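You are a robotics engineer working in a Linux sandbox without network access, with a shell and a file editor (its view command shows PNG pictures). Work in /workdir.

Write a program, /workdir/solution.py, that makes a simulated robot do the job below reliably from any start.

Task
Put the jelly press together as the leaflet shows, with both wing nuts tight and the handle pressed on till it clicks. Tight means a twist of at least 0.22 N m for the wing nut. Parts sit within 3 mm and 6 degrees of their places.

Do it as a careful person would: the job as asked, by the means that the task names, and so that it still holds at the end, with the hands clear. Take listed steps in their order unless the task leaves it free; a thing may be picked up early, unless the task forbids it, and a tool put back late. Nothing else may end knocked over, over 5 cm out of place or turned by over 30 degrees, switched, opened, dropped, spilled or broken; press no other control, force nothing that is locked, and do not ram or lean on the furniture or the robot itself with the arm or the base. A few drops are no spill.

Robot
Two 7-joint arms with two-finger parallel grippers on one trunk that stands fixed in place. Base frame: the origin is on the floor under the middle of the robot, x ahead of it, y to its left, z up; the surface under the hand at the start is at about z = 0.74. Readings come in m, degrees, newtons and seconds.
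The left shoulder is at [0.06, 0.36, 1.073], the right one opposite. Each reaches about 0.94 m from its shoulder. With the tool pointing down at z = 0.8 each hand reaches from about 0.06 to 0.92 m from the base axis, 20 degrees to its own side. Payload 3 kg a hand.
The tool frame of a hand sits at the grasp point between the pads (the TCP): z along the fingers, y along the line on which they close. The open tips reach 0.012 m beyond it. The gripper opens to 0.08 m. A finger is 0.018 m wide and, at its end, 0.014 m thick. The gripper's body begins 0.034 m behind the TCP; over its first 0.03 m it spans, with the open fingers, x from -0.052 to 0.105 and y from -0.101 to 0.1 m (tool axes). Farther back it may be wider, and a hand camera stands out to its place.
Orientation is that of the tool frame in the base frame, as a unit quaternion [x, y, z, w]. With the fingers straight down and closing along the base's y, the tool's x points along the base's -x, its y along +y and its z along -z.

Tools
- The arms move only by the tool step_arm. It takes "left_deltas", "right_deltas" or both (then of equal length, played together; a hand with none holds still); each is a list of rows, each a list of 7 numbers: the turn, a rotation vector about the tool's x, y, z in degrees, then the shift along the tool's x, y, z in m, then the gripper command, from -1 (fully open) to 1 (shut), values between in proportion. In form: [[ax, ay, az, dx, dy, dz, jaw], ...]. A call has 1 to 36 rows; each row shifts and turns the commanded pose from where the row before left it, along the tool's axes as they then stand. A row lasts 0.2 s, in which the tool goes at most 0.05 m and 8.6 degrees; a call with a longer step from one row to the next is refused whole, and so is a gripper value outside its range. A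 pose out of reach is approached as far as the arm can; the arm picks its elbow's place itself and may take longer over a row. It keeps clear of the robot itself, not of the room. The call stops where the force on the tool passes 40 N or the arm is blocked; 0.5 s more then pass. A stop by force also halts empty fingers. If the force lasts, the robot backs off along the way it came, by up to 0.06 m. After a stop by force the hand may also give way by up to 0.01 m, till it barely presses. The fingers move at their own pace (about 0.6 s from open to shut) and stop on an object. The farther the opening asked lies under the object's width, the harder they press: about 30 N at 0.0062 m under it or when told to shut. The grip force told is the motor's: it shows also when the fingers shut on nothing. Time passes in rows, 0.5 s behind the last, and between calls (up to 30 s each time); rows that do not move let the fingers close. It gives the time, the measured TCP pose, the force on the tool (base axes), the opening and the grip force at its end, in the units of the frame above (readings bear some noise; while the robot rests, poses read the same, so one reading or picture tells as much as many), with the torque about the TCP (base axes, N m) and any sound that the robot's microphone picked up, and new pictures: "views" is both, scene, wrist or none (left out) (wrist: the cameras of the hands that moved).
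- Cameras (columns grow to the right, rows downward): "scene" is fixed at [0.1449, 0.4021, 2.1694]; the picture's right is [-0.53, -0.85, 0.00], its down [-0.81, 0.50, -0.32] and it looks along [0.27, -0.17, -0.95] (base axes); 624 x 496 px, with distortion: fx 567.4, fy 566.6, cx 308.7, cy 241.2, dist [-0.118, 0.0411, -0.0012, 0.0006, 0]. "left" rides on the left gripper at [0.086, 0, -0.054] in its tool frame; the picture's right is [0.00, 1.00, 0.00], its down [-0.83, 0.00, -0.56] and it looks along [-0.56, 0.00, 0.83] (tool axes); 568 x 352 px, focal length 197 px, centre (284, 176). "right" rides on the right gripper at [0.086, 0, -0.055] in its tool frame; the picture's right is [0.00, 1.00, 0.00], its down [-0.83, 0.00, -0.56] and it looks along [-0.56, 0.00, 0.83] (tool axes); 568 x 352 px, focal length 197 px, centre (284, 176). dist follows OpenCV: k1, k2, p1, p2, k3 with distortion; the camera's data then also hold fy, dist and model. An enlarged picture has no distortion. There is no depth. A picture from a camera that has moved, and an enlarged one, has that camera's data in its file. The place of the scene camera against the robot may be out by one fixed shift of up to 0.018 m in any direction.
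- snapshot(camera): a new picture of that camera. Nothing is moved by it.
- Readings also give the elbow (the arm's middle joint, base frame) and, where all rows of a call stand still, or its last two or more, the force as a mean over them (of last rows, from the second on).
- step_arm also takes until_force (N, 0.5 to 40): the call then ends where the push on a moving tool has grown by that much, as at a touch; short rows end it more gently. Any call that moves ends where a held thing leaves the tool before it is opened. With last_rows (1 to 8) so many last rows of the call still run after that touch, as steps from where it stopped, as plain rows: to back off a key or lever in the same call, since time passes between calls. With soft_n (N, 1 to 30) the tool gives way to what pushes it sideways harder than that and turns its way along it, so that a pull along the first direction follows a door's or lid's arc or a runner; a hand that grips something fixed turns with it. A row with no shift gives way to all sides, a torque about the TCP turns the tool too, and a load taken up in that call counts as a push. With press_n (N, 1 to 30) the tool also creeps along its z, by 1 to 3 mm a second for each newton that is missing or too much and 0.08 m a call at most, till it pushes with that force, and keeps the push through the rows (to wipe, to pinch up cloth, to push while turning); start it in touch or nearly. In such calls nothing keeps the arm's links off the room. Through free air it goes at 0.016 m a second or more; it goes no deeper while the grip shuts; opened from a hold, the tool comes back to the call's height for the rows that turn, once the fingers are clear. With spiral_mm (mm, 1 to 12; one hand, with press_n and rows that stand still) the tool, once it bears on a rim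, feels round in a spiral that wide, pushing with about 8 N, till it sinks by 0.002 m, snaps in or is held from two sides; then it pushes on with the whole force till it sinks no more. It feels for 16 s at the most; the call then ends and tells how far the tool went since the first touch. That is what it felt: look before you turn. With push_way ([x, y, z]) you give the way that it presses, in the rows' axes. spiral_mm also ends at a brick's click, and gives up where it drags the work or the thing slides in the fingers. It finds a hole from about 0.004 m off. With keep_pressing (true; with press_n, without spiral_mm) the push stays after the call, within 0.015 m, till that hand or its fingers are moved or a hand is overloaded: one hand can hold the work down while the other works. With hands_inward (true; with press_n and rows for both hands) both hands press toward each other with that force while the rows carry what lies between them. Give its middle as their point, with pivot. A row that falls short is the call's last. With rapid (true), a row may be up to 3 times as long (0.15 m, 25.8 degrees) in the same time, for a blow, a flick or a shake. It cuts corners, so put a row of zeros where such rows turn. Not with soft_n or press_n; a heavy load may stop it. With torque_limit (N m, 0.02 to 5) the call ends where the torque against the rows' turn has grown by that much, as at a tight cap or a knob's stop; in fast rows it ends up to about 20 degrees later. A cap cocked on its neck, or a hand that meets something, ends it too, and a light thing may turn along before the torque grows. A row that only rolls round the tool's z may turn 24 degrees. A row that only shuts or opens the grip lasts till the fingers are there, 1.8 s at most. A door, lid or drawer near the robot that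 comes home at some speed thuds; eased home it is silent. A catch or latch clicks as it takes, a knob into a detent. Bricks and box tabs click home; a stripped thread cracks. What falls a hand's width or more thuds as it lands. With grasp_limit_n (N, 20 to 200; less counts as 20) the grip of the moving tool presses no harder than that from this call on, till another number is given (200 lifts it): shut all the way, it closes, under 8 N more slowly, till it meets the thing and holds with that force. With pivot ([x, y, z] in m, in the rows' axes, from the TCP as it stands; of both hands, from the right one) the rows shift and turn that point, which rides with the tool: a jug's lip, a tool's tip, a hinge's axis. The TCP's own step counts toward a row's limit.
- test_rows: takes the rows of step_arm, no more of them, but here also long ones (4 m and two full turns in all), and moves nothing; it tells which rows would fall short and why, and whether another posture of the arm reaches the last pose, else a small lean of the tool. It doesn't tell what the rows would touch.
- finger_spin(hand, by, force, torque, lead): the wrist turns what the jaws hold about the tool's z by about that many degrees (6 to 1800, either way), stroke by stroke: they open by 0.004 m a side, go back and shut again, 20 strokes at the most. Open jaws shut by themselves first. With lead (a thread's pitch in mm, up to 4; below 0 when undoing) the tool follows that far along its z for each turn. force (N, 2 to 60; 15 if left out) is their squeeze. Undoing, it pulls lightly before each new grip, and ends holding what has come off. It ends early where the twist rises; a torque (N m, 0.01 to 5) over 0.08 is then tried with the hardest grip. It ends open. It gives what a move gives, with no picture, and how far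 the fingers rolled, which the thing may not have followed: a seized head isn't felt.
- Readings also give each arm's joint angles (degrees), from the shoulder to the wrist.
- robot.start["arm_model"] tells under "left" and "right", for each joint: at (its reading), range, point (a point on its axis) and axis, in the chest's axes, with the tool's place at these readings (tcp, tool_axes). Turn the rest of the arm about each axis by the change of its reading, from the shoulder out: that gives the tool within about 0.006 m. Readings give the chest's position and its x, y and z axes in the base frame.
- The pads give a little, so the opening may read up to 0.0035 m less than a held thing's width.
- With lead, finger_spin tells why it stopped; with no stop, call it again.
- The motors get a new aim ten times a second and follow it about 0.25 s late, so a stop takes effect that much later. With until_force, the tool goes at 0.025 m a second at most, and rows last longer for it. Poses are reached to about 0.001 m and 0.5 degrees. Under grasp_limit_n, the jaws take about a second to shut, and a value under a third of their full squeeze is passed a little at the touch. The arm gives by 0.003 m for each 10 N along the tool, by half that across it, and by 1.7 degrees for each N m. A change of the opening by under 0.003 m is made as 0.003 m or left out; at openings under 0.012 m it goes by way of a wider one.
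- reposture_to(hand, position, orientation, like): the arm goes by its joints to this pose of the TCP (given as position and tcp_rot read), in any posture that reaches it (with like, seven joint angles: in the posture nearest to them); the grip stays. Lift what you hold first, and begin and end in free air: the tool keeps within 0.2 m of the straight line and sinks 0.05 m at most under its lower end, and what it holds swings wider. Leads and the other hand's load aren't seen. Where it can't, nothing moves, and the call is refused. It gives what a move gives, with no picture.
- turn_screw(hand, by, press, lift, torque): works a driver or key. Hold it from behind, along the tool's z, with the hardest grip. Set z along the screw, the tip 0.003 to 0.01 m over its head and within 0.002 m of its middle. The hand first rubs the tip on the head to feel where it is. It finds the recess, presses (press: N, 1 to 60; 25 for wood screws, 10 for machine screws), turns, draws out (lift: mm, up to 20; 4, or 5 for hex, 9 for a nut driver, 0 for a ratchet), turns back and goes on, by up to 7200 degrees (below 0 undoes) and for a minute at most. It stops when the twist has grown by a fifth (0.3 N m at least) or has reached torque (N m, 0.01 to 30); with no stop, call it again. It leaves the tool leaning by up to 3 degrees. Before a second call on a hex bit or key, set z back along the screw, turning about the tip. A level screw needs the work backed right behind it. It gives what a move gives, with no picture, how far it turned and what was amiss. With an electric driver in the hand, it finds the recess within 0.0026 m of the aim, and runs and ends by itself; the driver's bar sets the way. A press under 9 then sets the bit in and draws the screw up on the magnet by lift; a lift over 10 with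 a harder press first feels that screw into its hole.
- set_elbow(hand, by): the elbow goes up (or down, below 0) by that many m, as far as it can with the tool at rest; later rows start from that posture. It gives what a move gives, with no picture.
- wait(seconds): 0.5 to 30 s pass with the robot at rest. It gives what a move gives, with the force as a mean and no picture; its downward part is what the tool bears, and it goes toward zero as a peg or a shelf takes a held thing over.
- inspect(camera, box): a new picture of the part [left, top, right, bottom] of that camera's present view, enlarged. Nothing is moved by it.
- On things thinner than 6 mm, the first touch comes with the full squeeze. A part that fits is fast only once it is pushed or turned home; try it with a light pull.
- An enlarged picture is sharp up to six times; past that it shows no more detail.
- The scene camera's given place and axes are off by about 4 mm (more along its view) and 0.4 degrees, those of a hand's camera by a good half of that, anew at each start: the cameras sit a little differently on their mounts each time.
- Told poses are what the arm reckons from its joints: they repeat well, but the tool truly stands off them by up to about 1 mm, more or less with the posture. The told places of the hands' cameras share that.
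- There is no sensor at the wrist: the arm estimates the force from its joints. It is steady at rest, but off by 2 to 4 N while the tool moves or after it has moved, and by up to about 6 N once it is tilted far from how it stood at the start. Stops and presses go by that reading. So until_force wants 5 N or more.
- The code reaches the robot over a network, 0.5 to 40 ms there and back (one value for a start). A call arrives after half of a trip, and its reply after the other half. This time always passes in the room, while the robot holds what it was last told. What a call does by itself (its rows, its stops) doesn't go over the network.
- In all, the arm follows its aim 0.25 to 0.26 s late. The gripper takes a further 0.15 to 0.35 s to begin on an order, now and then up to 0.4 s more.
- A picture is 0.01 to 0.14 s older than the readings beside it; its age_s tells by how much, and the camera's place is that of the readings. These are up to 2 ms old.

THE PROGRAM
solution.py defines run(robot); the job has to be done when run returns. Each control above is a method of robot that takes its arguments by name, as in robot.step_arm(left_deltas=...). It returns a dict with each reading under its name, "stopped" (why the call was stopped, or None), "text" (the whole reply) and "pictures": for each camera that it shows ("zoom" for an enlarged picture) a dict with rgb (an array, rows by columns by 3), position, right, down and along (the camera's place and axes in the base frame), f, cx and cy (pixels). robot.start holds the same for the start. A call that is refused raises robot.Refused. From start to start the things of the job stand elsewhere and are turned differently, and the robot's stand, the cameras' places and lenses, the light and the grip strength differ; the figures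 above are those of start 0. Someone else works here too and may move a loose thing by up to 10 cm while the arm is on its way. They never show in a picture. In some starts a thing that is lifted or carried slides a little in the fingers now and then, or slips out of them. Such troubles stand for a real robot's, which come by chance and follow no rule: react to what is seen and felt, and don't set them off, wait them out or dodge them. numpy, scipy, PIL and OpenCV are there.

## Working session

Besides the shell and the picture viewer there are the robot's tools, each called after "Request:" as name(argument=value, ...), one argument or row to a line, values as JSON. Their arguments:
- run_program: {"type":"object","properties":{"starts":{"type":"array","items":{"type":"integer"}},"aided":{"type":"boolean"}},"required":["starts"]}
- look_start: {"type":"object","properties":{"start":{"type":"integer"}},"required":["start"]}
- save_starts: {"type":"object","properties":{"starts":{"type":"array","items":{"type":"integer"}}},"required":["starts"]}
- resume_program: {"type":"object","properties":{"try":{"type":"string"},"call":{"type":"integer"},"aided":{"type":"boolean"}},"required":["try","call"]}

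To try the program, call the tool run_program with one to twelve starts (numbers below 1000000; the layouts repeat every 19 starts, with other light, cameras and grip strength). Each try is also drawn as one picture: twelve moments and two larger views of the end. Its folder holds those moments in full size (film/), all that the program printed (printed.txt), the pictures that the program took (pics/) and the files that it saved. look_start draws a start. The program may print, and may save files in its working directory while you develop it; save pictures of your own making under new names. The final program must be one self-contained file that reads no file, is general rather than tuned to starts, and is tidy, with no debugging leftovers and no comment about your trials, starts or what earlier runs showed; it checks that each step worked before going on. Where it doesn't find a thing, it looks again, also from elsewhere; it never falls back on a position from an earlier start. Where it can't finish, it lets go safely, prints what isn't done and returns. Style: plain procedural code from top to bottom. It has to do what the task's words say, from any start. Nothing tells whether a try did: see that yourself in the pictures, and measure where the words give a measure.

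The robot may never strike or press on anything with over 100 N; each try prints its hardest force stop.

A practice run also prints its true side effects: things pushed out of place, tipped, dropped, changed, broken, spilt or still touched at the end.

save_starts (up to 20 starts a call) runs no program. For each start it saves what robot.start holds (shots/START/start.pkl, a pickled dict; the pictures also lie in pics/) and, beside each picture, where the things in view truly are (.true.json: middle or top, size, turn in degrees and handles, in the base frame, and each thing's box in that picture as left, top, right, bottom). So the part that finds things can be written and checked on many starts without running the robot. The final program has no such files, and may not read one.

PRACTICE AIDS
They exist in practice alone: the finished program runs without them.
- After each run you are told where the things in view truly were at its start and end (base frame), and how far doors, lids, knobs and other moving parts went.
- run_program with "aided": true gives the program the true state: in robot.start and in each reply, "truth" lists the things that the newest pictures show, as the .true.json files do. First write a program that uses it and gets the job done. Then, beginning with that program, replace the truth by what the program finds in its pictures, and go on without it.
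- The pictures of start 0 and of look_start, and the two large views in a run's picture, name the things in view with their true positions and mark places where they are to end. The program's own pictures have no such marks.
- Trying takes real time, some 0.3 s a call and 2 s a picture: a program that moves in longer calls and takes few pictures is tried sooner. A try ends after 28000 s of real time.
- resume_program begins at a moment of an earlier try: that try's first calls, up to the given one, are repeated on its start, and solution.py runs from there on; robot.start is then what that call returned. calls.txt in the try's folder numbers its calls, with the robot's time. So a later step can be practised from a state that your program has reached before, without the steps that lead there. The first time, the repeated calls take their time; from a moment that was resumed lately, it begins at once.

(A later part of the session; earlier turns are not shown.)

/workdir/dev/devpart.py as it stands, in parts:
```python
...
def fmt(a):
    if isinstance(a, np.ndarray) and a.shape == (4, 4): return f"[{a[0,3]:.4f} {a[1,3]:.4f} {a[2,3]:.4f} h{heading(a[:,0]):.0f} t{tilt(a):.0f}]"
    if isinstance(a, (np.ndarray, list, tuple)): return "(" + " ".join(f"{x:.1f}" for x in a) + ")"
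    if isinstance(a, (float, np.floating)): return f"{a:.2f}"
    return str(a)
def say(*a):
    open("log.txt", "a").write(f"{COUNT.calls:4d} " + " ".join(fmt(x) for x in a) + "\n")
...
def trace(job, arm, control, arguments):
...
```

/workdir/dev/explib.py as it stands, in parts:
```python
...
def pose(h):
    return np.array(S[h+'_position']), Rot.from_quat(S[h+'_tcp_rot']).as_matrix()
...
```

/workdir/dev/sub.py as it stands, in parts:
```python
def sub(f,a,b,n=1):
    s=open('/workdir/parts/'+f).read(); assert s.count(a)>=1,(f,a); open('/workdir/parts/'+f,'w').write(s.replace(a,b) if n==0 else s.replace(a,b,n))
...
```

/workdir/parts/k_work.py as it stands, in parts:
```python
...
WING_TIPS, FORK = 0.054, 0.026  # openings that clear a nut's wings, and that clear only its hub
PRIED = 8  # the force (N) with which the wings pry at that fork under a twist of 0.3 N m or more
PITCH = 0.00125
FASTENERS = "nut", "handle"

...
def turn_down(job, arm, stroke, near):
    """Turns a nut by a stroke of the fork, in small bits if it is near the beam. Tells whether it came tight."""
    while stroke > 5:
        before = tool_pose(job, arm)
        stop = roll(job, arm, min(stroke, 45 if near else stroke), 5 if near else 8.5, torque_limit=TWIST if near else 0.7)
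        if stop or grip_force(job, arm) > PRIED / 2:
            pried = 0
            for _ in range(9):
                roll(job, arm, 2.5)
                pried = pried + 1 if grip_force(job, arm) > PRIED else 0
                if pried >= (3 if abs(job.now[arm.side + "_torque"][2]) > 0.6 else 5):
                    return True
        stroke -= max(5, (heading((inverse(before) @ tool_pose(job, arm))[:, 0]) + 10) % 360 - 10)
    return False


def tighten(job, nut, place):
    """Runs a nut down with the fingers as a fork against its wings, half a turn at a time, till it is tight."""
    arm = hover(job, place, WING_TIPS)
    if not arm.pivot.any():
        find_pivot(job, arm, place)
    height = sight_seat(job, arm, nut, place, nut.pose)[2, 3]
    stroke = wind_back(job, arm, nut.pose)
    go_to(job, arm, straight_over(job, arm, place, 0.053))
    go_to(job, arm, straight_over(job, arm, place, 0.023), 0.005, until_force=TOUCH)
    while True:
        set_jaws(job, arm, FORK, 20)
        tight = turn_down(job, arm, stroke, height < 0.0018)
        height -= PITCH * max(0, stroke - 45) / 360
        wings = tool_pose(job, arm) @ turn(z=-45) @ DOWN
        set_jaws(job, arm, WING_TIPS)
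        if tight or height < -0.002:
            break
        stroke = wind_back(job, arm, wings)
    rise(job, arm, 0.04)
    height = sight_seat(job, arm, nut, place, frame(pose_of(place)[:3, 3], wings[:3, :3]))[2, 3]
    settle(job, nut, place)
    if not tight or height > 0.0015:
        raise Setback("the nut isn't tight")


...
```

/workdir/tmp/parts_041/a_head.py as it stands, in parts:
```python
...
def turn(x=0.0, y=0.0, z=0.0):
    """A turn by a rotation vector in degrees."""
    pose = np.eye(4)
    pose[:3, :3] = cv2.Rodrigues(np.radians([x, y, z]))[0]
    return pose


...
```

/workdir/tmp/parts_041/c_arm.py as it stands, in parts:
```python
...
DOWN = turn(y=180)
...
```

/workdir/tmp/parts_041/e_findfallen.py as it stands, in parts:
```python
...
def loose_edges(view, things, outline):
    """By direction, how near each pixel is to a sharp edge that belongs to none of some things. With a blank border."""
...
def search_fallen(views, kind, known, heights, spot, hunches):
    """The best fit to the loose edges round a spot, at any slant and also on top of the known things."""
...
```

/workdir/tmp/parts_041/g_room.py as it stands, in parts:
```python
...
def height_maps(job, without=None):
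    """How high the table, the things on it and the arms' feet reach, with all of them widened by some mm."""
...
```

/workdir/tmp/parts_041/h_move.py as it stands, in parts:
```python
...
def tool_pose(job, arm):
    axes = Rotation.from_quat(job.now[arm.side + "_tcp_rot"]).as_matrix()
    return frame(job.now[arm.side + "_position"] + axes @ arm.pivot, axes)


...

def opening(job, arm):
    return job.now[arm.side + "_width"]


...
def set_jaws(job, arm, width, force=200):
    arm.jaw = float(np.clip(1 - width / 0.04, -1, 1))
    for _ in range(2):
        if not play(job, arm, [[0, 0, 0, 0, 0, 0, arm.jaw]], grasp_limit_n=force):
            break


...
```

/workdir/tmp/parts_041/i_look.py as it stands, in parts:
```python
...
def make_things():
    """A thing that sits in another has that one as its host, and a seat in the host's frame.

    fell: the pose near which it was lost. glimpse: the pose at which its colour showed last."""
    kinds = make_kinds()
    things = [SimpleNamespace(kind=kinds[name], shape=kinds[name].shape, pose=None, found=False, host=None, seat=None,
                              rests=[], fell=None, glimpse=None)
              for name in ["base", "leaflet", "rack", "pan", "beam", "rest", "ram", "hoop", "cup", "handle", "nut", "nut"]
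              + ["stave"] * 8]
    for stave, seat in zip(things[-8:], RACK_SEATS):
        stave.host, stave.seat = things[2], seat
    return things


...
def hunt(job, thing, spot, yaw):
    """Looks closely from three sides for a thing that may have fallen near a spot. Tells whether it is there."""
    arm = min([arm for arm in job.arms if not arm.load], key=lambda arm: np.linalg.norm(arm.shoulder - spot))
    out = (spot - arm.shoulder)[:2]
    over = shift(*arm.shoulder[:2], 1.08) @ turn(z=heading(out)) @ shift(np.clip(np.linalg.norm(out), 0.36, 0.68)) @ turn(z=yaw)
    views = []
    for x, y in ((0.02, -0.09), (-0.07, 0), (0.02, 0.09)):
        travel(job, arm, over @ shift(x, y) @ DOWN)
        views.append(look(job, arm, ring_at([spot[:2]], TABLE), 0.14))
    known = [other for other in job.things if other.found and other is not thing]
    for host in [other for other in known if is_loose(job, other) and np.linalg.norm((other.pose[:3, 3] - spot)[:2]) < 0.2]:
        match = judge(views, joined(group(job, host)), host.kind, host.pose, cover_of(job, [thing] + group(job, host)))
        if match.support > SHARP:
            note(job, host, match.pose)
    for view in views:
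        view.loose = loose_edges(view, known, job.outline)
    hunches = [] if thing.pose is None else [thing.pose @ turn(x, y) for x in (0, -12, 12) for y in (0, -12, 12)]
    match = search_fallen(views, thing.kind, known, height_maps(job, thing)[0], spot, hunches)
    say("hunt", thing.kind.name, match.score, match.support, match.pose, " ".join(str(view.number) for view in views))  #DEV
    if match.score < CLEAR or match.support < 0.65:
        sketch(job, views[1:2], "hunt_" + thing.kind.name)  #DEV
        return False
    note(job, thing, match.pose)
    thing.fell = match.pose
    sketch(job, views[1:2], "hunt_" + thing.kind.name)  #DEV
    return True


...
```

```bash
cd /workdir; awk '$1>=221 && $1<=470' runs/041_start206/log.txt | cut -c1-170 | tail -62; ls runs/041_start206 | grep -E "s0(25|38|39)" | head -20; cat parts/e_findfallen.py
```

```text
 333   again 0.62 0.37 (0.9 1.8 6.4 -0.4 -0.7 2.3)
 333 SETBACK the stave isn't as it was
 356 hunt stave 9.35 0.68 [0.3700 -0.3703 0.7508 h174 t0] 352 354 356
 356 PLAN stave 9.61 right 8.00 0.56 True [0.3700 -0.3703 0.8339 h-96 t150]
 360 look_at stave 0.70 0.42 (1.2 -10.9 -0.1 -0.0 -0.0 4.0)
 360   leaning 0.42 (-0.2 -2.1 4.2 3.0 0.3 -1.2)
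 360   again 0.70 0.42 (-0.2 -2.1 4.2 3.0 0.3 -1.2)
 360 SETBACK the stave isn't as it was
 382 hunt stave 9.74 0.71 [0.3702 -0.3705 0.7506 h174 t0] 378 380 382
 382 PLAN stave 10.48 right 29.00 0.64 False [0.3702 -0.3705 0.8329 h174 t165]
 385 look_at stave 0.42 0.38 (0.9 -0.4 0.5 -0.0 -0.0 0.4)
 385   leaning 0.75 (-11.0 -0.3 7.9 0.4 10.2 0.1)
 385   again 0.42 0.75 (-11.0 -0.3 7.9 0.4 10.2 0.1)
 388   between 0.94 (-0.1 0.1 0.5 0.1 -0.0 -0.0)
 389 gripped stave 29.00 28.30 (0.0 0.2 0.5 0.1 0.2 0.0)
 393   load 0.62 (-5.2 0.5 3.1 0.8 7.1 0.7)
 393   load again 0.94 (0.6 -0.2 -0.5 -0.2 -0.2 0.1)
 393   place 1.00 (-2.0 -0.3 1.0 -0.0 -0.0 0.0)
 396   load 0.91 (0.3 -0.4 0.5 -0.1 -0.1 -0.1)
 396   place 1.00 (-0.4 0.2 -0.6 0.0 -0.0 0.1)
 397   above (0.3 -0.6 0.8 0.1 -0.2 -0.0)
 398   down (0.5 0.3 -0.9 0.1 0.0 0.1) (0.2 0.3 6.5)
 401   place 1.00 (0.3 -0.1 0.1 0.0 -0.0 -0.0)
 401   seated 0.89 (0.5 0.4 1.1 -0.3 -0.3 -0.0)
 401 PLAN stave 1.14 left 8.00 0.00 True [0.4530 -0.2538 0.8360 h85 t180]
 407 look_at stave 1.61 0.96 (0.1 -1.1 -0.4 -0.2 0.0 0.2)
 407   own 0.86 (-0.1 0.1 -0.0 -0.1 -0.0 -0.1)
 410   between 0.89 (0.4 -0.1 -0.4 -0.0 -0.0 0.1)
 411 gripped stave 8.00 7.30 (-0.3 -0.4 0.1 0.0 0.1 0.1)
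 416   load 0.88 (0.4 0.6 -0.2 0.1 -0.5 0.1)
 416   place 0.87 (-0.2 0.2 0.0 0.0 0.0 -0.0)
 419   load 0.83 (-0.3 -0.0 0.3 0.0 0.3 -0.1)
 419   place 0.84 (0.6 0.0 -0.6 0.0 -0.0 0.3)
 420   above (0.6 0.7 -0.5 0.1 -0.4 -0.2)
 421   down (0.4 0.3 -1.2 0.1 -0.2 -0.2) (0.0 -0.1 -0.9)
 424   place 0.85 (-0.5 -0.0 -0.0 0.0 0.0 -0.2)
 424   seated 0.74 (-0.1 0.3 1.2 -0.2 0.1 -0.2)
 424 PLAN hoop 0.99 right 3.00 0.14 True [0.6013 -0.3062 0.7634 h-176 t165]
 431 look_at hoop 1.17 0.87 (-1.4 -0.1 -0.8 -0.1 -0.0 -1.2)
 434   between 0.80 (-0.3 0.1 -0.3 0.1 -0.2 -0.2)
 435 gripped hoop 3.00 2.50 (-0.1 -0.5 0.0 -0.0 0.1 -0.0)
 439   load 0.94 (-0.6 -0.4 0.8 1.5 -0.1 0.8)
 439   place 0.93 (-1.6 1.7 0.6 0.0 0.0 -0.3)
 442   load 0.94 (-0.2 0.0 -0.2 0.1 0.0 -0.1)
 442   place 0.93 (-0.2 -0.1 0.2 0.1 0.0 -0.0)
 443   above (0.8 0.1 0.0 0.1 0.1 -0.0)
 444   down (3.4 -0.5 -11.2 0.1 0.1 -0.0) (0.9 0.7 -0.1)
 447   place 0.89 (0.1 0.0 -0.0 0.1 -0.0 0.0)
 447   seated 0.93 (0.4 -0.1 -1.0 -0.1 0.4 -0.1)
 447 PLAN ram 1.08 right 24.00 0.00 True [0.4104 0.2657 0.8310 h-116 t180]
 451 look_at ram 1.77 0.92 (-1.0 0.9 -0.3 0.5 -0.2 0.7)
 454   between 0.89 (-0.2 -0.2 0.1 -0.6 0.0 -0.1)
 455 gripped ram 24.00 23.20 (0.6 0.3 -0.0 -0.2 0.0 -0.0)
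 459   load 0.92 (1.2 -0.4 -0.2 -0.0 -0.6 0.1)
 459   place 0.92 (-0.1 0.2 -0.3 -0.0 0.0 0.1)
 462   load 0.92 (-0.1 0.2 -0.3 0.0 -0.1 -0.0)
 462   place 0.91 (0.0 -0.1 -0.1 -0.0 0.0 -0.0)
 463   above (-0.1 -0.3 -0.4 -0.2 -0.2 0.0)
 464   down (0.6 -0.5 -1.7 -0.2 -0.5 0.0) (-1.6 -0.6 3.9)
 467   place 0.89 (0.2 -0.1 0.4 -0.0 0.1 -0.1)
 467   seated 0.83 (-0.4 0.3 2.0 -0.6 -0.1 0.2)
 467 PLAN beam 0.80 right 9.00 0.00 True [0.6332 -0.4650 0.8335 h-118 t179]
s0380_hunt_stave.jpg
s0385_look_stave.jpg
s0388_between_stave.jpg
s0393_aim_stave.jpg
s0396_aim_stave.jpg


# ---------------------------------------------------------------- finding fallen things by their edges

REACH = 36  # how many pixels a shape slides at the most
SLANTS = np.array([turn(x, y) for x in range(-28, 29, 4) for y in range(-28, 29, 4)])


def edge_cells(view, points, normals):
    """Which of eight directions, which row and which column some edge points have."""
    columns, rows = project(view, points)[0].round().astype(int).T
    return np.round(np.arctan2(normals[:, 1], normals[:, 0]) * 8 / np.pi).astype(int) % 8, rows, columns


def loose_edges(view, things, outline):
    """By direction, how near each pixel is to a sharp edge that belongs to none of some things. With a blank border."""
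    known = np.zeros((8, *view.size[::-1]), np.uint8)
    known[:] = paint(view, np.vstack([view.hand, triangles([thing for thing in things if thing.kind.name == "leaflet"])]))
    known |= 1 - cv2.dilate(table_mask(view, outline), np.ones((61, 61)))
    for thing in things:
        cover = triangles([other for other in things if other is not thing])
        known[edge_cells(view, *edge_points(view, thing.shape, thing.pose, cover, 1))] = 1
    logs, layers = np.log(view.rgb + np.float32(20)), []
    for k in range(8):
        across, along, _ = apply(turn(z=-22.5 * k), np.mgrid[-8:9, -8:9, :1].T[0]).transpose(2, 0, 1)
        kernels = [across * np.exp(-(across / width) ** 2 - (along / 4.5) ** 2) for width in (1.4, 4)]
        fine, coarse = (np.linalg.norm(cv2.filter2D(logs, -1, kernel / np.sum(kernel * across)), axis=2) for kernel in kernels)
        free = cv2.dilate(known[k] | known[k - 1] | known[k - 7], np.ones((5, 5))) == 0
        strength = cv2.dilate(np.clip((fine - coarse - 0.008) / 0.025, 0, 1) * free, np.ones((2, 2)))
        layers.append(np.pad(cv2.blur(strength, (4, 4), anchor=(1, 1)), REACH))
    return np.array(layers)


def slide_on_edges(view, shape, pose, reach, cover=np.zeros((0, 3, 3))):
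    """Slides a shape by up to reach pixels to where it lies best on loose edges. Gives score and pose."""
    points, normals = edge_points(view, shape, pose, cover, 5)
    if len(points) < 8:
        return 0.0, pose
    stride = 1 + reach // 10
    windows = np.lib.stride_tricks.sliding_window_view(view.loose[:, REACH - reach:, REACH - reach:], (2 * reach + 1,) * 2, (1, 2))
    _, votes, _, best = cv2.minMaxLoc(windows[..., ::stride, ::stride][edge_cells(view, points, normals)].sum(0))
    middle = project(view, points.mean(0))[0]
    before, after = on_level(view, [middle, middle + np.array(best) * stride - reach], points[:, 2].mean())
    return (votes - 0.2 * len(points)) / math.sqrt(len(points)), shift(*(after - before)) @ pose


def laid(view, pose, points, heights):
    """The pose in which a shape comes to rest on a height map while it keeps its place in a picture."""
    for _ in range(2):
        middle = apply(pose, points).mean(0)
        poses = shift(*middle) @ SLANTS @ shift(*-middle) @ pose
        lifts = -headroom(heights, carried(poses, points))
        best = np.argmin(lifts + 0.012 * np.arccos(SLANTS[:, 2, 2]))
        moved = shift(*(view.eye - middle) / (view.eye - middle)[2] * lifts[best])
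        pose = moved @ pose
    return moved @ poses[best]


def distinct(found, points):
    """The best few of some scored poses that put a shape's points in different places."""
    kept = []
    for _, pose in best_of(found, 400):
        if len(kept) < 8 and all(np.abs(apply(pose - other, points)).max() > 0.008 for other in kept):
            kept.append(pose)
    return kept


def search_fallen(views, kind, known, heights, spot, hunches):
    """The best fit to the loose edges round a spot, at any slant and also on top of the known things."""
    shape, cover = kind.shape, triangles(known)
    points = skin(shape, math.sqrt(shape.areas.sum() / 300))
    grounds = [np.where(heights < TABLE + top, heights, TABLE) for top in (0, 0.035, 0.1)]
    tiles = ring_at(spot[:2] + np.mgrid[-2:3, -2:3].reshape(2, -1).T * 0.06, 0)
    tiles[:, 2] = -headroom(grounds[-1], tiles[:, None])

    def score(pose):
        return sum(slide_on_edges(view, shape, pose, 0, cover)[0] for view in views)

    poses, matches = [*hunches], []
    for view, (rest, yaws) in itertools.product(views, kind.rests + kind.upsets):
        found = [slide_on_edges(view, shape, shift(*tile) @ turn(z=yaw) @ rest, REACH) for tile in tiles for yaw in yaws]
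        poses += [slide_on_edges(view, shape, laid(view, pose, points, ground), 6)[1]
                  for pose in distinct(found, points) for ground in grounds]
    for pose in distinct([(score(pose), pose) for pose in poses], points):
        for play, trust in (((0.0005, 0.1, 0.1), 1.04), ((0.006, 8, 8), 1), ((0.003, 4, 4), 1)):
            pose, support = fit(views, shape, pose, cover, [0.01, 0.01, *play, 8], 0.003)
            matches.append(SimpleNamespace(pose=pose, support=support, score=trust * score(pose)))
    return max(matches, key=lambda match: match.score)
```

View /workdir/runs/041_start206/s0380_hunt_stave.jpg

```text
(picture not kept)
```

View /workdir/runs/041_start206/s0385_look_stave.jpg

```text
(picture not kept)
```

```bash
cd /workdir; grep TRUTH runs/041_start206/log.txt | grep stave | head -12 | cut -c1-170; cat parts/b_shapes.py | sed -n 1,112p | grep -n -A12 -E "def (stave|rack)_shape"; grep -n RACK_SEATS parts/*.py | head -3; cat dev/lib.py | head -80
```

```text
36:def stave_shape():
37-    """Origin on top of the tenon, x through the thickness."""
38-    return mesh(block([(3, 7, -11), (4, 8, -10), (4, 8, 0)], "wood"),
39-                block([(6.8, 14.5, 0), (6.8, 14.5, 64)], "wood"),
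40-                block([(4, 14.5, 64), (4, 14.5, 81.2), (1.2, 11.7, 84)], "wood"))
41-
42-
43-def hoop_shape():
44-    profile = [(54.6, 0), (54.6, 16), (52.6, 16), (51.6, 15), (51.6, 1), (52.6, 0)]
45-    return mesh(lathe([(flat / math.cos(math.pi / 8), z) for flat, z in profile], "black", sides=8, hollow=True))
46-
47-
48-def ram_shape():
--
86:def rack_shape():
87-    return mesh(board(50.5, 118, 5.6, 18), *[block([(4.7, 8.8, -1), (4.7, 8.8, 0.05)], "wood", seat) for seat in RACK_SEATS])
88-
89-
90-def rest_shape():
91-    return mesh(board(80, 28, 4, 4), *[block([(8, 28, 4), (8, 28, 30)], "wood", shift(x)) for x in (-0.06, 0.06)])
92-
93-
94-def leaflet_shape():
95-    """A tent card that faces -x, with the origin in the middle of its front edge."""
96-    return mesh(loft([[(142 * up, -210, 263 * up), (241 - 98 * up, -210, 263 * up), (241 - 98 * up, 210, 263 * up),
97-                       (142 * up, 210, 263 * up)] for up in np.linspace(0, 1, 45)], "paper"))
98-
parts/b_shapes.py:83:RACK_SEATS = [shift(x, y, 0.018) for y in (-0.093, -0.031, 0.031, 0.093) for x in (-0.03, 0.03)]
parts/b_shapes.py:87:    return mesh(board(50.5, 118, 5.6, 18), *[block([(4.7, 8.8, -1), (4.7, 8.8, 0.05)], "wood", seat) for seat in RACK_SEATS])
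parts/i_look.py:22:    for stave, seat in zip(things[-8:], RACK_SEATS):
import pickle,glob,os,json,time,sys
for f in sorted(glob.glob('/workdir/parts/[a-z]_*.py')): exec(compile(open(f).read(),f,'exec'))
from PIL import Image
def state_tool(st,hand): return frame(st[hand+'_position'],Rotation.from_quat(st[hand+'_tcp_rot']).as_matrix())
def load(path,hand=None,mount=np.eye(4)):
    p=pickle.load(open(path,'rb')); hand=hand or ('left' if 'left' in os.path.basename(path) else 'right')
    st=p['state']; v=make_view(p,mount,state_tool(st,hand),st[hand+'_width']); v.name=path.split('/')[-2][4:]+'/'+os.path.basename(path)[:-4]; v.truth=p.get('truth'); v.side=hand; v.tool=state_tool(st,hand)
    return v
def draw(v,items,scale=1,cover=np.zeros((0,3,3)),text=''):
    im=cv2.resize(v.rgb,None,fx=scale,fy=scale,interpolation=cv2.INTER_CUBIC)
    for shape,pose in items:
        p=project(v,edge_points(v,shape,pose,cover,3/scale)[0])[0]
        p=np.round((p+.5)*scale-.5).astype(int); im[p[:,1],p[:,0]]=(255,0,255)
    cv2.putText(im,getattr(v,'name','')+' '+text,(3,12),0,0.4,(255,0,255)); return im
def sheet(ims,cols=3,out='/workdir/tmp/s.png'):
    h=max(i.shape[0] for i in ims);w=max(i.shape[1] for i in ims); rows=(len(ims)+cols-1)//cols; S=np.zeros((rows*h,cols*w,3),np.uint8)
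    for k,im in enumerate(ims): S[k//cols*h:k//cols*h+im.shape[0],k%cols*w:k%cols*w+im.shape[1]]=im
    Image.fromarray(S).save(out)
def truths(start):
    T={}
    for c in ['scene','left','right']:
        for t in json.load(open(f'/workdir/shots/{start%19}/pics/000_{c}.true.json'))['things']: T[(t['name'],tuple(t['centre']))]=t
    return list(T.values())
def loadp(path):
    """a picture saved by the dev run, with the things as the program then believed them"""
    p=pickle.load(open(path,'rb')); st=p['state']; h=p['side']
    T=state_tool(st,h)@shift(*p.get('pivot',(0,0,0)))
    v=make_view(p,p['mount'],T,st[h+'_width']); v.name=path.split('/')[-2]+'/'+os.path.basename(path)[:-4]; v.tool=T; v.white=p['white']
    job=SimpleNamespace(things=make_things(),arms=[])
    for t,(n,pose,found,host,seat,held) in zip(job.things,p['things']):
        t.pose,t.found,t.seat,t.held=pose,found,seat,held; t.host=named(job,host)[0] if host else None
    if v.white is not None: v.odds=colour_odds(v,v.white)
    return v,job
PAL={"table":(200,200,200),"green":(0,160,0),"grey":(90,90,140),"paper":(255,255,255),"blue":(0,0,255),"wood":(255,170,60),"black":(60,60,60),"brown":(140,60,0),"brass":(255,255,0),"red":(255,0,0)}
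def oddsim(v): return sum(v.odds[k][...,None]*np.array(c) for k,c in PAL.items()).astype(np.uint8)
def loadc(path):
    S=pickle.load(open(path,'rb')); job=begin(SimpleNamespace(Refused=KeyError,start=S['start'])); job.outline=S['outline']; job.now.update(S['now'])
    for t,d in zip(job.things,S['things']): t.__dict__.update(d); t.host=None if d['host'] is None else job.things[d['host']]
    for a,d in zip(job.arms,S['arms']):
        a.__dict__.update(d)
        if a.load is not None: a.load=job.things[a.load]; a.grasp=a.grasp if hasattr(a.grasp,'pose') else a.load.kind.grasps[a.grasp or 0]
    return job
def fmt(a):
    return f"[{a[0,3]:.4f} {a[1,3]:.4f} {a[2,3]:.4f} h{heading(a[:,0]):.0f} t{tilt(a):.0f}]"
def topview(job,text='',tools=()):
    cov=triangles([t for t in job.things if t.pose is not None]); col=np.concatenate([t.shape.colours for t in job.things if t.pose is not None])
    im=np.full((480,760,3),200,np.uint8); px=lambda p:np.stack([380-p[...,1]*500,560-p[...,0]*500],-1)
    cv2.polylines(im,[px(job.outline).astype(np.int32)],True,(0,0,0))
    for k in np.argsort(cov[...,2].max(1)): cv2.fillConvexPoly(im,np.round(px(cov[k])*16).astype(np.int32),PAL.get(col[k],(120,120,120)),cv2.LINE_8,4)
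    for T in tools:
        for p in px(apply(T,BODY)).astype(int): cv2.circle(im,tuple(p.tolist()),0,(255,0,255))
    for s in(1,-1): cv2.circle(im,tuple(px(np.array([0.06,0.36*s])).astype(int).tolist()),int(0.79*500),(90,90,90))
    cv2.putText(im,text,(3,14),0,0.5,(0,0,0)); return im
def why(job,t,P=None):
    maps=height_maps(job,t); k=t.kind; P=t.pose if P is None else P
    print(k.name,fmt(P))
    for g in k.grasps:
      for tw in k.twins[:8]:
        T=(P@tw@g.pose)[None]
        if T[0,2,2]>0.1 or abs(T[0,2,1])>.45: continue
        f=headroom(maps[2],carried(T,finger_points(g.opening)))[0]; b=headroom(maps[4],carried(T,BODY))[0]
        H=T.copy(); H[0,2,3]=max(1.02,T[0,2,3]+k.fit[2]+.025) if T[0,2,3]>.81 else .92
        ik=[]
        for arm in job.arms: q,ok=solve(arm,T); ik.append(f"{arm.side[0]}{int(ok[0])}{int(solve(arm,H,q)[1][0])}{int(arm_room(maps,arm,q)[0]>0)}")
        if f>-0.005: print(f'   w{g.width*1e3:.0f} lean {180-tilt(T[0]):.0f} cam{heading(T[0,:,0]):.0f} z{T[0,2,0]:.1f} f{f*1e3:.0f} b{b*1e3:.0f}',*ik)
def at_call(r,c):
    return loadc([x for x in sorted(glob.glob(f'/workdir/runs/{r}/c0*.pkl')) if int(x[-8:-4])<=c][-1])
def layout(s):
    job=begin(SimpleNamespace(Refused=KeyError,start=pickle.load(open(f'/workdir/shots/{s}/start.pkl','rb'))))
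    job.outline,P=pickle.load(open(f'/workdir/tmp/lay{s}.pkl','rb'))
    for t,(p,f) in zip(job.things,P): t.pose,t.found=p,f
    return job
def build_up(job,n):
    for name,place in leaflet_steps(job)[:n]:
        t=[t for t in named(job,name) if t.host is not place.host][0]; t.host,t.seat=place.host,place.seat; t.pose=pose_of(place)
```

```bash
cd /workdir/dev; cat > t50.py <<'E'
from lib import *
r='041_start206'
J=at_call(r,222)
origin=None
for ids in ((246,248,250),(272,274,276)):
    vs=[]
    for n in ids:
        v,job=loadp(f'/workdir/runs/{r}/p{n:04d}.pkl'); vs.append(v)
    job.outline=J.outline; job.arms=[]
    th=[t for t in job.things if t.kind.name=='stave' and t.host is None][0]
    k=job.things.index(th); origin=J.things[k].pose
    print('thing',fmt(th.pose),'origin',fmt(origin))
    known=[o for o in job.things if o.found and o is not th]
    for v in vs: v.loose=loose_edges(v,known,job.outline)
    for name,bases in (('pose',[th.pose]),('both',[th.pose,origin])):
        t0=time.time()
        h=[b@turn(x,y) for b in bases for x in (0,-12,12) for y in (0,-12,12)]
        m=search_fallen(vs,th.kind,known,height_maps(job,th)[0],th.pose[:3,3],h)
        print(name,m.score,m.support,fmt(m.pose),time.time()-t0)
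E
python t50.py; grep -n "origin" ../parts/*.py | cut -c1-160
```

```text
thing [0.3687 -0.3688 0.7570 h1 t0] origin [0.3818 -0.3728 0.7573 h-5 t0]
pose 9.897479852169564 0.6781609195402298 [0.3703 -0.3697 0.7507 h-5 t0] 10.255926370620728
both 15.697936116737035 0.8691099476439791 [0.3843 -0.3707 0.7577 h-6 t12] 10.733004570007324
thing [0.3703 -0.3698 0.7508 h-5 t0] origin [0.3818 -0.3728 0.7573 h-5 t0]
pose 9.337844904219715 0.7094017094017094 [0.3702 -0.3699 0.7508 h175 t0] 9.875744581222534
both 15.22508976460527 0.868020304568528 [0.3841 -0.3705 0.7576 h-5 t12] 10.908123970031738
../parts/b_shapes.py:95:    """A tent card that faces -x, with the origin in the middle of its front edge."""
../parts/c_arm.py:28:                           aim=None, jaw=-1.0, load=None, grasp=None, grip=None, origin=None)
../parts/h_move.py:35:            lost.pose, lost.found, lost.fell = arm.origin[0], False, tool_pose(job, arm)
../parts/k_work.py:58:    arm.origin, thing.host = (thing.pose, thing.host), None
../parts/k_work.py:61:        thing.pose, thing.host = arm.origin
```

```bash
cd /workdir; cat dev/tight.py; awk '$1>=425 && $1<=445' runs/041_start202/trace.txt | cut -c1-220; echo;  awk '$1>=566 && $1<=582' runs/041_start211/trace.txt | cut -c1-220; awk '$1>=420 && $1<=437' runs/041_start211/trace.txt | cut -c1-220
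```

```text
import sys,glob,re
for r in sorted(glob.glob('/workdir/runs/'+sys.argv[1]+'*')):
    L=open(r+'/trace.txt').read().splitlines()
    rec=[]
    for l in L:
        m=re.match(r'\s*(\d+) t(\d+) (\w+) (\S+) (.*?)\[(\S+) (\S+) (\S+) h(\S+) t(\S+)\] w(\S+) g(\S+) F\((.*?)\) T\[(.*?)\]',l)
        if m: rec.append((int(m[1]),m[4],float(m[9]),float(m[11]),float(m[12]),float(m[14].split(',')[2]),float(m[8])))
    for k in range(12,len(rec)-2):
        # fork opened and hand rose afterwards
        if 24<rec[k][3]<34 and rec[k+1][3]>50 and rec[k+2][6]>rec[k+1][6]+0.03:
            free=[x[5] for x in rec[k-40:k] if 24<x[3]<34 and x[4]<3.7 and x[1]!='1']
            import numpy as np
            print(r[-11:],rec[k][0],'free T %.2f'%np.median(free),' | '.join(f'h{x[2]:.0f} w{x[3]:.1f} g{x[4]:.0f} T{x[5]:.2f}' for x in rec[k-3:k+1]),' open T%.2f'%rec[k+1][5])
 425 t734 left 27  [0.6911 0.1236 0.9765 h-155 t180] w53.8 g0.0 F(0.0 -3.8 -1.3) T[0.25, 0.0, 0.15] q[31, 28, -12, 95, 6, 58, 41] 
 426 t736 left 1  [0.6910 0.1238 0.9766 h-156 t180] w26.0 g0.0 F(1.0 -2.8 -1.7) T[0.17, 0.05, 0.16] q[30, 28, -12, 95, 6, 58, 41] 
 427 t739 left 10 {'torque_limit': 0.45} [0.6917 0.1240 0.9770 h159 t180] w26.0 g0.0 F(-0.1 -1.7 0.6) T[-0.01, -0.02, 0.12] q[24, 27, -5, 94, 2, 58, -1] 
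 428 t741 left 10 {'torque_limit': 0.45} [0.6911 0.1234 0.9765 h114 t180] w26.0 g0.4 F(2.7 2.5 -0.8) T[-0.06, 0.3, 0.31] q[18, 27, 3, 94, -2, 58, -44] 
 429 t744 left 10 {'torque_limit': 0.45} [0.6918 0.1235 0.9765 h69 t180] w26.0 g0.6 F(2.3 -0.1 0.5) T[-0.09, -0.07, -0.14] q[14, 27, 8, 95, -5, 58, -87] 
 430 t747 left 10 {'torque_limit': 0.45} [0.6912 0.1228 0.9772 h24 t180] w26.2 g0.6 F(0.8 -1.1 0.1) T[-0.12, 0.06, 0.16] q[8, 28, 16, 95, -9, 58, -130] 
 431 t749 left 10 {'torque_limit': 0.45} [0.6905 0.1233 0.9771 h-21 t180] w26.0 g1.5 F(1.2 -0.2 -1.5) T[-0.13, 0.04, -0.13] q[1, 28, 23, 96, -13, 58, -172] 
 432 t750 left 1  [0.6907 0.1233 0.9771 h-21 t180] w54.1 g0.1 F(-0.1 -0.3 -0.5) T[-0.23, -0.2, -0.17] q[1, 28, 23, 95, -13, 59, -172] 
 433 t756 left 27  [0.6919 0.1236 0.9775 h-155 t180] w54.1 g0.0 F(1.3 -1.0 -0.8) T[0.06, -0.07, 0.09] q[30, 28, -12, 95, 6, 58, 42] 
 434 t758 left 1  [0.6913 0.1235 0.9765 h-156 t180] w26.2 g0.0 F(-0.3 -0.3 -0.7) T[0.04, -0.16, 0.12] q[30, 28, -12, 95, 6, 58, 41] 
 435 t761 left 10 {'torque_limit': 0.45} [0.6909 0.1239 0.9771 h159 t180] w26.5 g1.3 F(0.7 2.2 -0.7) T[0.0, -0.17, 0.06] q[24, 27, -4, 95, 2, 58, -1] 
 436 t763 left 10 {'torque_limit': 0.45} [0.6914 0.1232 0.9766 h114 t180] w26.2 g0.4 F(-1.2 1.4 -2.1) T[-0.02, -0.32, 0.03] q[18, 27, 3, 95, -2, 58, -44] 
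 437 t766 left 10 {'torque_limit': 0.45} [0.6927 0.1206 0.9774 h70 t179] w29.0 g10.0 F(4.9 -6.5 -2.5) T[-0.21, -0.39, 0.15] q[14, 28, 8, 95, -4, 58, -87] 
 438 t767 left 1  [0.6924 0.1198 0.9771 h67 t180] w29.7 g12.1 F(5.3 -7.4 -3.8) T[0.01, -0.23, 0.26] q[14, 28, 9, 94, -5, 58, -89] 
 439 t768 left 1  [0.6924 0.1194 0.9775 h65 t179] w29.9 g12.7 F(6.5 -7.2 -2.8) T[-0.09, -0.09, 0.3] q[13, 28, 9, 95, -5, 58, -91] 
 440 t768 left 1  [0.6920 0.1188 0.9774 h62 t180] w30.1 g14.3 F(4.5 -8.8 -0.4) T[-0.12, -0.14, 0.36] q[13, 28, 10, 95, -5, 58, -94] 
 441 t769 left 1  [0.6915 0.1180 0.9775 h60 t180] w30.1 g13.9 F(4.6 -8.1 -1.7) T[-0.14, -0.18, 0.26] q[13, 28, 10, 95, -6, 58, -96] 
 442 t770 left 1  [0.6911 0.1175 0.9774 h57 t180] w30.1 g13.2 F(6.9 -12.2 -1.7) T[-0.03, -0.02, 0.33] q[12, 28, 10, 95, -6, 58, -98] 
 443 t772 left 1  [0.6915 0.1162 0.9777 h57 t180] w54.5 g0.1 F(0.8 0.1 -0.3) T[-0.02, -0.07, 0.09] q[12, 28, 10, 94, -6, 58, -98] 
 444 t773 left 3  [0.6916 0.1181 1.0170 h57 t180] w54.5 g0.0 F(-0.1 -2.3 -0.8) T[0.34, -0.08, -0.13] q[12, 25, 11, 92, -5, 63, -99] 

 566 t1088 left 10 {'torque_limit': 0.45} [0.7008 0.2212 0.9768 h-14 t180] w26.3 g1.2 F(-2.6 2.0 -0.4) T[0.08, -0.18, 0.01] q[-10, 26, 25, 100, -13, 57, -173] 
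 567 t1089 left 1  [0.7009 0.2212 0.9769 h-14 t180] w54.4 g0.1 F(-1.8 0.3 -0.1) T[0.05, -0.19, -0.03] q[-10, 26, 25, 100, -13, 57, -173] 
 568 t1095 left 27  [0.7002 0.2204 0.9766 h-148 t180] w54.4 g0.0 F(-0.9 0.6 1.1) T[0.11, -0.16, 0.06] q[18, 24, -7, 100, 4, 56, 42] 
 569 t1097 left 1  [0.7002 0.2207 0.9764 h-148 t180] w26.3 g0.1 F(-1.2 0.0 0.3) T[0.14, -0.26, 0.1] q[18, 24, -7, 100, 4, 56, 42] 
 570 t1100 left 10 {'torque_limit': 0.45} [0.7005 0.2210 0.9768 h166 t180] w26.3 g0.0 F(-0.5 0.6 0.6) T[0.02, -0.18, -0.13] q[12, 24, 0, 100, 0, 56, -2] 
 571 t1103 left 10 {'torque_limit': 0.45} [0.6997 0.2204 0.9765 h121 t180] w23.7 g0.7 F(-0.7 -1.7 -0.3) T[0.15, -0.15, -0.08] q[6, 24, 7, 100, -3, 56, -44] 
 572 t1105 left 10 {'torque_limit': 0.45} [0.6991 0.2190 0.9766 h86 t180] w24.4 g5.3 F(-3.6 0.3 1.9) T[-0.06, -0.28, 0.07] q[2, 24, 12, 100, -6, 56, -78] stopped in row 9 (left hand): the torque grew by the amount asked;
 573 t1106 left 1  [0.6989 0.2189 0.9766 h84 t180] w24.4 g5.1 F(-2.0 0.2 -0.4) T[0.0, -0.1, 0.28] q[2, 24, 12, 100, -6, 56, -80] 
 574 t1107 left 1  [0.6989 0.2189 0.9766 h82 t180] w24.4 g5.8 F(-1.8 0.3 0.8) T[0.01, -0.09, 0.35] q[1, 24, 12, 100, -6, 56, -82] 
 575 t1108 left 1  [0.6989 0.2190 0.9766 h79 t180] w24.8 g6.1 F(-2.1 -0.1 2.0) T[0.02, -0.09, 0.44] q[1, 24, 13, 100, -6, 56, -84] 
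 576 t1108 left 1  [0.6988 0.2190 0.9766 h77 t180] w24.8 g7.4 F(-1.2 0.2 0.6) T[0.13, -0.24, 0.46] q[1, 24, 13, 100, -6, 56, -87] 
 577 t1109 left 1  [0.6988 0.2188 0.9766 h74 t180] w25.2 g8.3 F(-5.0 0.1 0.7) T[-0.02, -0.17, 0.58] q[0, 24, 14, 100, -6, 57, -89] 
 578 t1110 left 1  [0.6987 0.2188 0.9766 h72 t180] w25.2 g8.7 F(-3.7 -0.7 1.2) T[0.12, 0.01, 0.53] q[0, 24, 14, 100, -7, 57, -91] 
 579 t1110 left 1  [0.6988 0.2188 0.9766 h70 t180] w25.5 g9.9 F(-5.4 -0.3 1.1) T[-0.04, -0.12, 0.65] q[0, 24, 14, 100, -7, 57, -94] 
 580 t1112 left 1  [0.6997 0.2191 0.9764 h68 t180] w54.4 g0.0 F(-2.1 -0.4 1.2) T[0.23, -0.35, 0.02] q[0, 25, 14, 100, -7, 57, -95] 
 581 t1112 left 2  [0.6990 0.2192 1.0158 h68 t180] w54.4 g0.0 F(-1.3 0.1 -1.8) T[0.04, -0.08, -0.06] q[-1, 22, 15, 98, -6, 61, -96] 
 420 t745 left 10 {'torque_limit': 0.45} [0.5098 0.2191 0.9766 h90 t180] w26.3 g0.1 F(-2.7 1.1 0.8) T[0.05, -0.24, -0.03] q[12, -5, 5, 140, 1, 45, -73] 
 421 t747 left 9 {'torque_limit': 0.45} [0.5097 0.2191 0.9765 h45 t180] w26.3 g0.7 F(-1.9 2.2 0.0) T[-0.15, -0.12, -0.06] q[14, -5, 3, 140, 0, 45, -118] 
 422 t748 left 1  [0.5097 0.2191 0.9765 h45 t180] w54.0 g0.0 F(-0.6 2.2 0.1) T[-0.15, -0.13, -0.08] q[14, -5, 3, 140, 0, 45, -118] 
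 423 t754 left 27  [0.5093 0.2189 0.9763 h-90 t180] w54.0 g0.1 F(-0.3 2.0 1.3) T[-0.05, -0.11, -0.15] q[3, -6, 14, 140, 2, 45, 106] 
 424 t757 left 1  [0.5093 0.2188 0.9763 h-90 t180] w26.3 g0.1 F(-0.4 1.9 1.3) T[-0.04, -0.12, -0.13] q[3, -6, 14, 140, 2, 45, 106] 
 425 t760 left 10 {'torque_limit': 0.45} [0.5097 0.2184 0.9763 h-135 t180] w26.3 g0.1 F(-1.5 1.2 -1.1) T[-0.09, -0.12, -0.04] q[6, -6, 12, 140, 2, 45, 61] 
 426 t763 left 10 {'torque_limit': 0.45} [0.5099 0.2182 0.9761 h-180 t180] w25.9 g0.1 F(-0.8 0.8 1.2) T[0.04, -0.09, -0.08] q[8, -5, 10, 140, 1, 46, 17] 
 427 t765 left 10 {'torque_limit': 0.45} [0.5095 0.2182 0.9760 h135 t180] w26.3 g0.5 F(-2.4 -0.8 0.9) T[0.07, -0.32, 0.08] q[10, -5, 8, 140, 1, 46, -28] 
 428 t768 left 10 {'torque_limit': 0.45} [0.5088 0.2171 0.9764 h90 t180] w23.7 g4.4 F(-5.1 -3.5 1.4) T[0.03, -0.1, 0.21] q[12, -5, 5, 140, 1, 45, -73] 
 429 t769 left 1  [0.5091 0.2173 0.9765 h87 t180] w27.0 g0.8 F(-2.8 -4.2 0.3) T[-0.05, -0.03, 0.15] q[12, -5, 5, 140, 1, 45, -76] 
 430 t771 left 1  [0.5084 0.2176 0.9764 h85 t180] w24.4 g9.6 F(-8.6 -3.5 1.9) T[-0.08, -0.22, 0.23] q[12, -5, 5, 140, 1, 46, -78] 
 431 t771 left 1  [0.5082 0.2176 0.9764 h83 t180] w24.4 g9.0 F(-8.0 -2.6 0.9) T[-0.05, -0.07, 0.33] q[12, -5, 5, 140, 1, 46, -80] 
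 432 t772 left 1  [0.5082 0.2177 0.9764 h81 t180] w24.4 g8.7 F(-6.6 -2.2 1.9) T[0.04, -0.13, 0.28] q[13, -5, 5, 140, 1, 46, -82] 
 433 t773 left 1  [0.5082 0.2177 0.9763 h78 t180] w24.4 g8.2 F(-7.0 -0.8 3.9) T[-0.19, -0.04, 0.43] q[13, -5, 5, 140, 0, 45, -85] 
 434 t774 left 1  [0.5081 0.2177 0.9763 h76 t180] w24.4 g9.3 F(-5.9 -1.1 1.1) T[-0.08, -0.09, 0.47] q[13, -5, 5, 140, 1, 46, -87] 
 435 t775 left 1  [0.5081 0.2177 0.9763 h76 t180] w53.6 g0.1 F(-1.6 2.8 -0.3) T[-0.14, -0.08, -0.07] q[13, -5, 5, 140, 1, 46, -87] 
 436 t776 left 2  [0.5085 0.2182 1.0165 h76 t180] w53.6 g0.1 F(-0.8 0.2 -0.3) T[-0.06, -0.09, -0.02] q[13, -9, 4, 138, 1, 52, -88] 
```

```bash
cd /workdir; cat > dev/tight2.py <<'E'
import sys,glob,re,numpy as np
out=[]
for pre in sys.argv[1:]:
  for r in sorted(glob.glob('/workdir/runs/'+pre+'*')):
    try: L=open(r+'/trace.txt').read().splitlines()
    except Exception: continue
    rec=[]
    for l in L:
        m=re.match(r'\s*(\d+) t(\d+) (\w+) (\S+) (.*?)\[(\S+) (\S+) (\S+) h(\S+) t(\S+)\] w(\S+) g(\S+) F\((.*?)\) T\[(.*?)\]',l)
        if m: rec.append((int(m[1]),m[4],float(m[9]),float(m[11]),float(m[12]),float(m[14].split(',')[2]),float(m[8]),np.array(m[13].split(),float)))
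    for k in range(12,len(rec)-4):
        if all(22<rec[j][3]<36 and rec[j][1]=='1' and rec[j][4]>7 for j in (k,k-1,k-2)) and rec[k+1][3]>50 and 0.97<rec[k][6]<0.985:
            j=k+1
            while rec[j+1][1]=='1' and rec[j+1][3]>50: j+=1
            out.append((rec[k][5]-rec[j][5],r[-12:],rec[k][0],' | '.join(f'w{x[3]:.1f} g{x[4]:.0f} T{x[5]:.2f}' for x in rec[k-3:k+1]),rec[j][5],np.linalg.norm((rec[k][7]-rec[j][7])[:2])))
out.sort(key=lambda x:x[0])
print(len(out),np.percentile([o[0] for o in out],[0,2,5,10,25,50,75,100]).round(2))
for o in out[:14]: print('%.2f'%o[0],*o[1:4],'open %.2f'%o[4],'F %.1f'%o[5])
E
python dev/tight2.py 034 035 036 037 038 039 040 041 042
```

```text
84 [0.24 0.38 0.49 0.57 0.63 0.71 1.   1.42]
0.24 041_start202 442 w29.9 g13 T0.30 | w30.1 g14 T0.36 | w30.1 g14 T0.26 | w30.1 g13 T0.33 open 0.09 F 13.7
0.34 s/034_start1 445 w26.4 g3 T0.31 | w25.7 g13 T0.40 | w25.4 g13 T0.31 | w25.4 g12 T0.33 open -0.01 F 1.8
0.40 /034_start12 441 w28.8 g8 T0.21 | w29.2 g9 T0.28 | w29.5 g10 T0.28 | w29.9 g12 T0.37 open -0.03 F 7.7
0.43 s/034_start2 596 w24.3 g8 T0.21 | w24.3 g8 T0.39 | w24.3 g8 T0.43 | w24.3 g8 T0.46 open 0.03 F 2.8
0.48 041_start200 445 w26.0 g0 T0.22 | w24.5 g11 T0.56 | w24.4 g10 T0.60 | w24.4 g11 T0.61 open 0.13 F 0.5
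0.53 041_start208 496 w24.4 g11 T0.41 | w24.4 g11 T0.52 | w24.7 g10 T0.62 | w24.7 g11 T0.65 open 0.12 F 1.4
0.54 /034_start12 611 w25.2 g8 T0.24 | w25.6 g13 T0.40 | w25.2 g12 T0.46 | w25.2 g12 T0.70 open 0.16 F 2.6
0.54 041_start211 434 w24.4 g9 T0.33 | w24.4 g9 T0.28 | w24.4 g8 T0.43 | w24.4 g9 T0.47 open -0.07 F 5.8
0.57 s/034_start0 565 w27.3 g1 T0.06 | w25.1 g11 T0.32 | w25.1 g11 T0.42 | w25.1 g10 T0.57 open 0.00 F 4.6
0.57 /034_start17 474 w26.9 g0 T0.00 | w24.6 g9 T0.18 | w24.6 g9 T0.47 | w24.6 g9 T0.48 open -0.09 F 3.6
0.57 041_start203 429 w24.7 g10 T0.49 | w24.7 g9 T0.52 | w24.7 g10 T0.54 | w24.7 g10 T0.61 open 0.04 F 7.1
0.57 /034_start16 663 w24.5 g13 T0.39 | w24.5 g12 T0.60 | w24.5 g13 T0.76 | w24.5 g13 T0.75 open 0.18 F 5.1
0.59 036_start116 463 w35.9 g0 T0.01 | w25.1 g12 T0.36 | w24.8 g13 T0.64 | w24.8 g12 T0.72 open 0.13 F 4.7
0.59 041_start200 599 w24.6 g10 T0.56 | w24.6 g9 T0.54 | w24.6 g10 T0.58 | w24.6 g10 T0.70 open 0.11 F 0.5
```

```bash
cd /workdir; python - <<'E'
import sys; sys.path.insert(0,'dev')
from sub import sub
sub('c_arm.py', 'grasp=None, grip=None, origin=None)', 'grasp=None, grip=None)')
sub('h_move.py', 'lost.pose, lost.found, lost.fell = arm.origin[0], False, tool_pose(job, arm)', 'lost.pose, lost.found, lost.fell = lost.origin, False, tool_pose(job, arm)')
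sub('k_work.py', '    arm.origin, thing.host = (thing.pose, thing.host), None\n', '    thing.origin, host, thing.host = thing.pose, thing.host, None\n')
sub('k_work.py', '        thing.pose, thing.host = arm.origin\n', '        thing.pose, thing.host = thing.origin, host\n')
sub('i_look.py', '''    fell: the pose near which it was lost. glimpse: the pose at which its colour showed last."""''', '''    origin: the pose from which it was last taken. fell: the pose near which it was lost. glimpse: where its colour showed last."""''')
sub('i_look.py', 'rests=[], fell=None, glimpse=None)', 'rests=[], origin=None, fell=None, glimpse=None)')
sub('i_look.py', '''    hunches = [] if thing.pose is None else [thing.pose @ turn(x, y) for x in (0, -12, 12) for y in (0, -12, 12)]
    match = search_fallen(views, thing.kind, known, height_maps(job, thing)[0], spot, hunches)''', '''    guesses = [pose @ turn(x, y) for pose in (thing.pose, thing.origin) if pose is not None for x in (0, -12, 12) for y in (0, -12, 12)]
    match = search_fallen(views, thing.kind, known, height_maps(job, thing)[0], spot, guesses)''')
sub('h_move.py', '''def opening(job, arm):''', '''def upright_torque(job, arm):
    return job.now[arm.side + "_torque"][2]


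def opening(job, arm):''')
sub('k_work.py', 'abs(job.now[arm.side + "_torque"][2]) > 0.6', 'abs(upright_torque(job, arm)) > 0.6')
sub('k_work.py', 'Tells whether it came tight."""', 'Tells whether it came to a halt."""')
sub('k_work.py', '''    while True:
        set_jaws(job, arm, FORK, 20)
        tight = turn_down(job, arm, stroke, height < 0.0018)
        height -= PITCH * max(0, stroke - 45) / 360
        wings = tool_pose(job, arm) @ turn(z=-45) @ DOWN
        set_jaws(job, arm, WING_TIPS)
        if tight or height < -0.002:
            break
''', '''    margin = 0.16  # a twist that reads near the mark is tried again
    while True:
        set_jaws(job, arm, FORK, 20)
        halted = turn_down(job, arm, stroke, height < 0.0018)
        height -= PITCH * max(0, stroke - 45) / 360
        wings, loaded = tool_pose(job, arm) @ turn(z=-45) @ DOWN, upright_torque(job, arm)
        set_jaws(job, arm, WING_TIPS)
        tight = halted and loaded - upright_torque(job, arm) > TIGHT + margin
        say("  stroke", halted, loaded - upright_torque(job, arm), height * 1000)  #DEV
        if tight or height < -0.002:
            break
        if halted:
            height, margin = min(height, 0.001), margin / 2
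''')
sub('k_work.py', 'PITCH = 0.00125\n', 'PITCH, TIGHT = 0.00125, 0.22  # of the thread (m), and the twist (N m) that a nut has to bear\n')
E
grep -n "origin" dev/devpart.py dev/resume.py dev/drop*.py dev/mkresume.py | cut -c1-200; python build.py final; python dev/names.py; awk 'length>135 {print FNR": "length}' solution.py
```

```text
dev/devpart.py:51:                        origin=a.origin and (a.origin[0], index(job.things, a.origin[1]))) for a in job.arms])
dev/mkresume.py:24:        if a.load is not None: a.load=job.things[a.load]; a.origin=(a.origin[0],None if a.origin[1] is None else job.things[a.origin[1]])
1907 lines
unused {'run'}
857: 138
1228: 136
```

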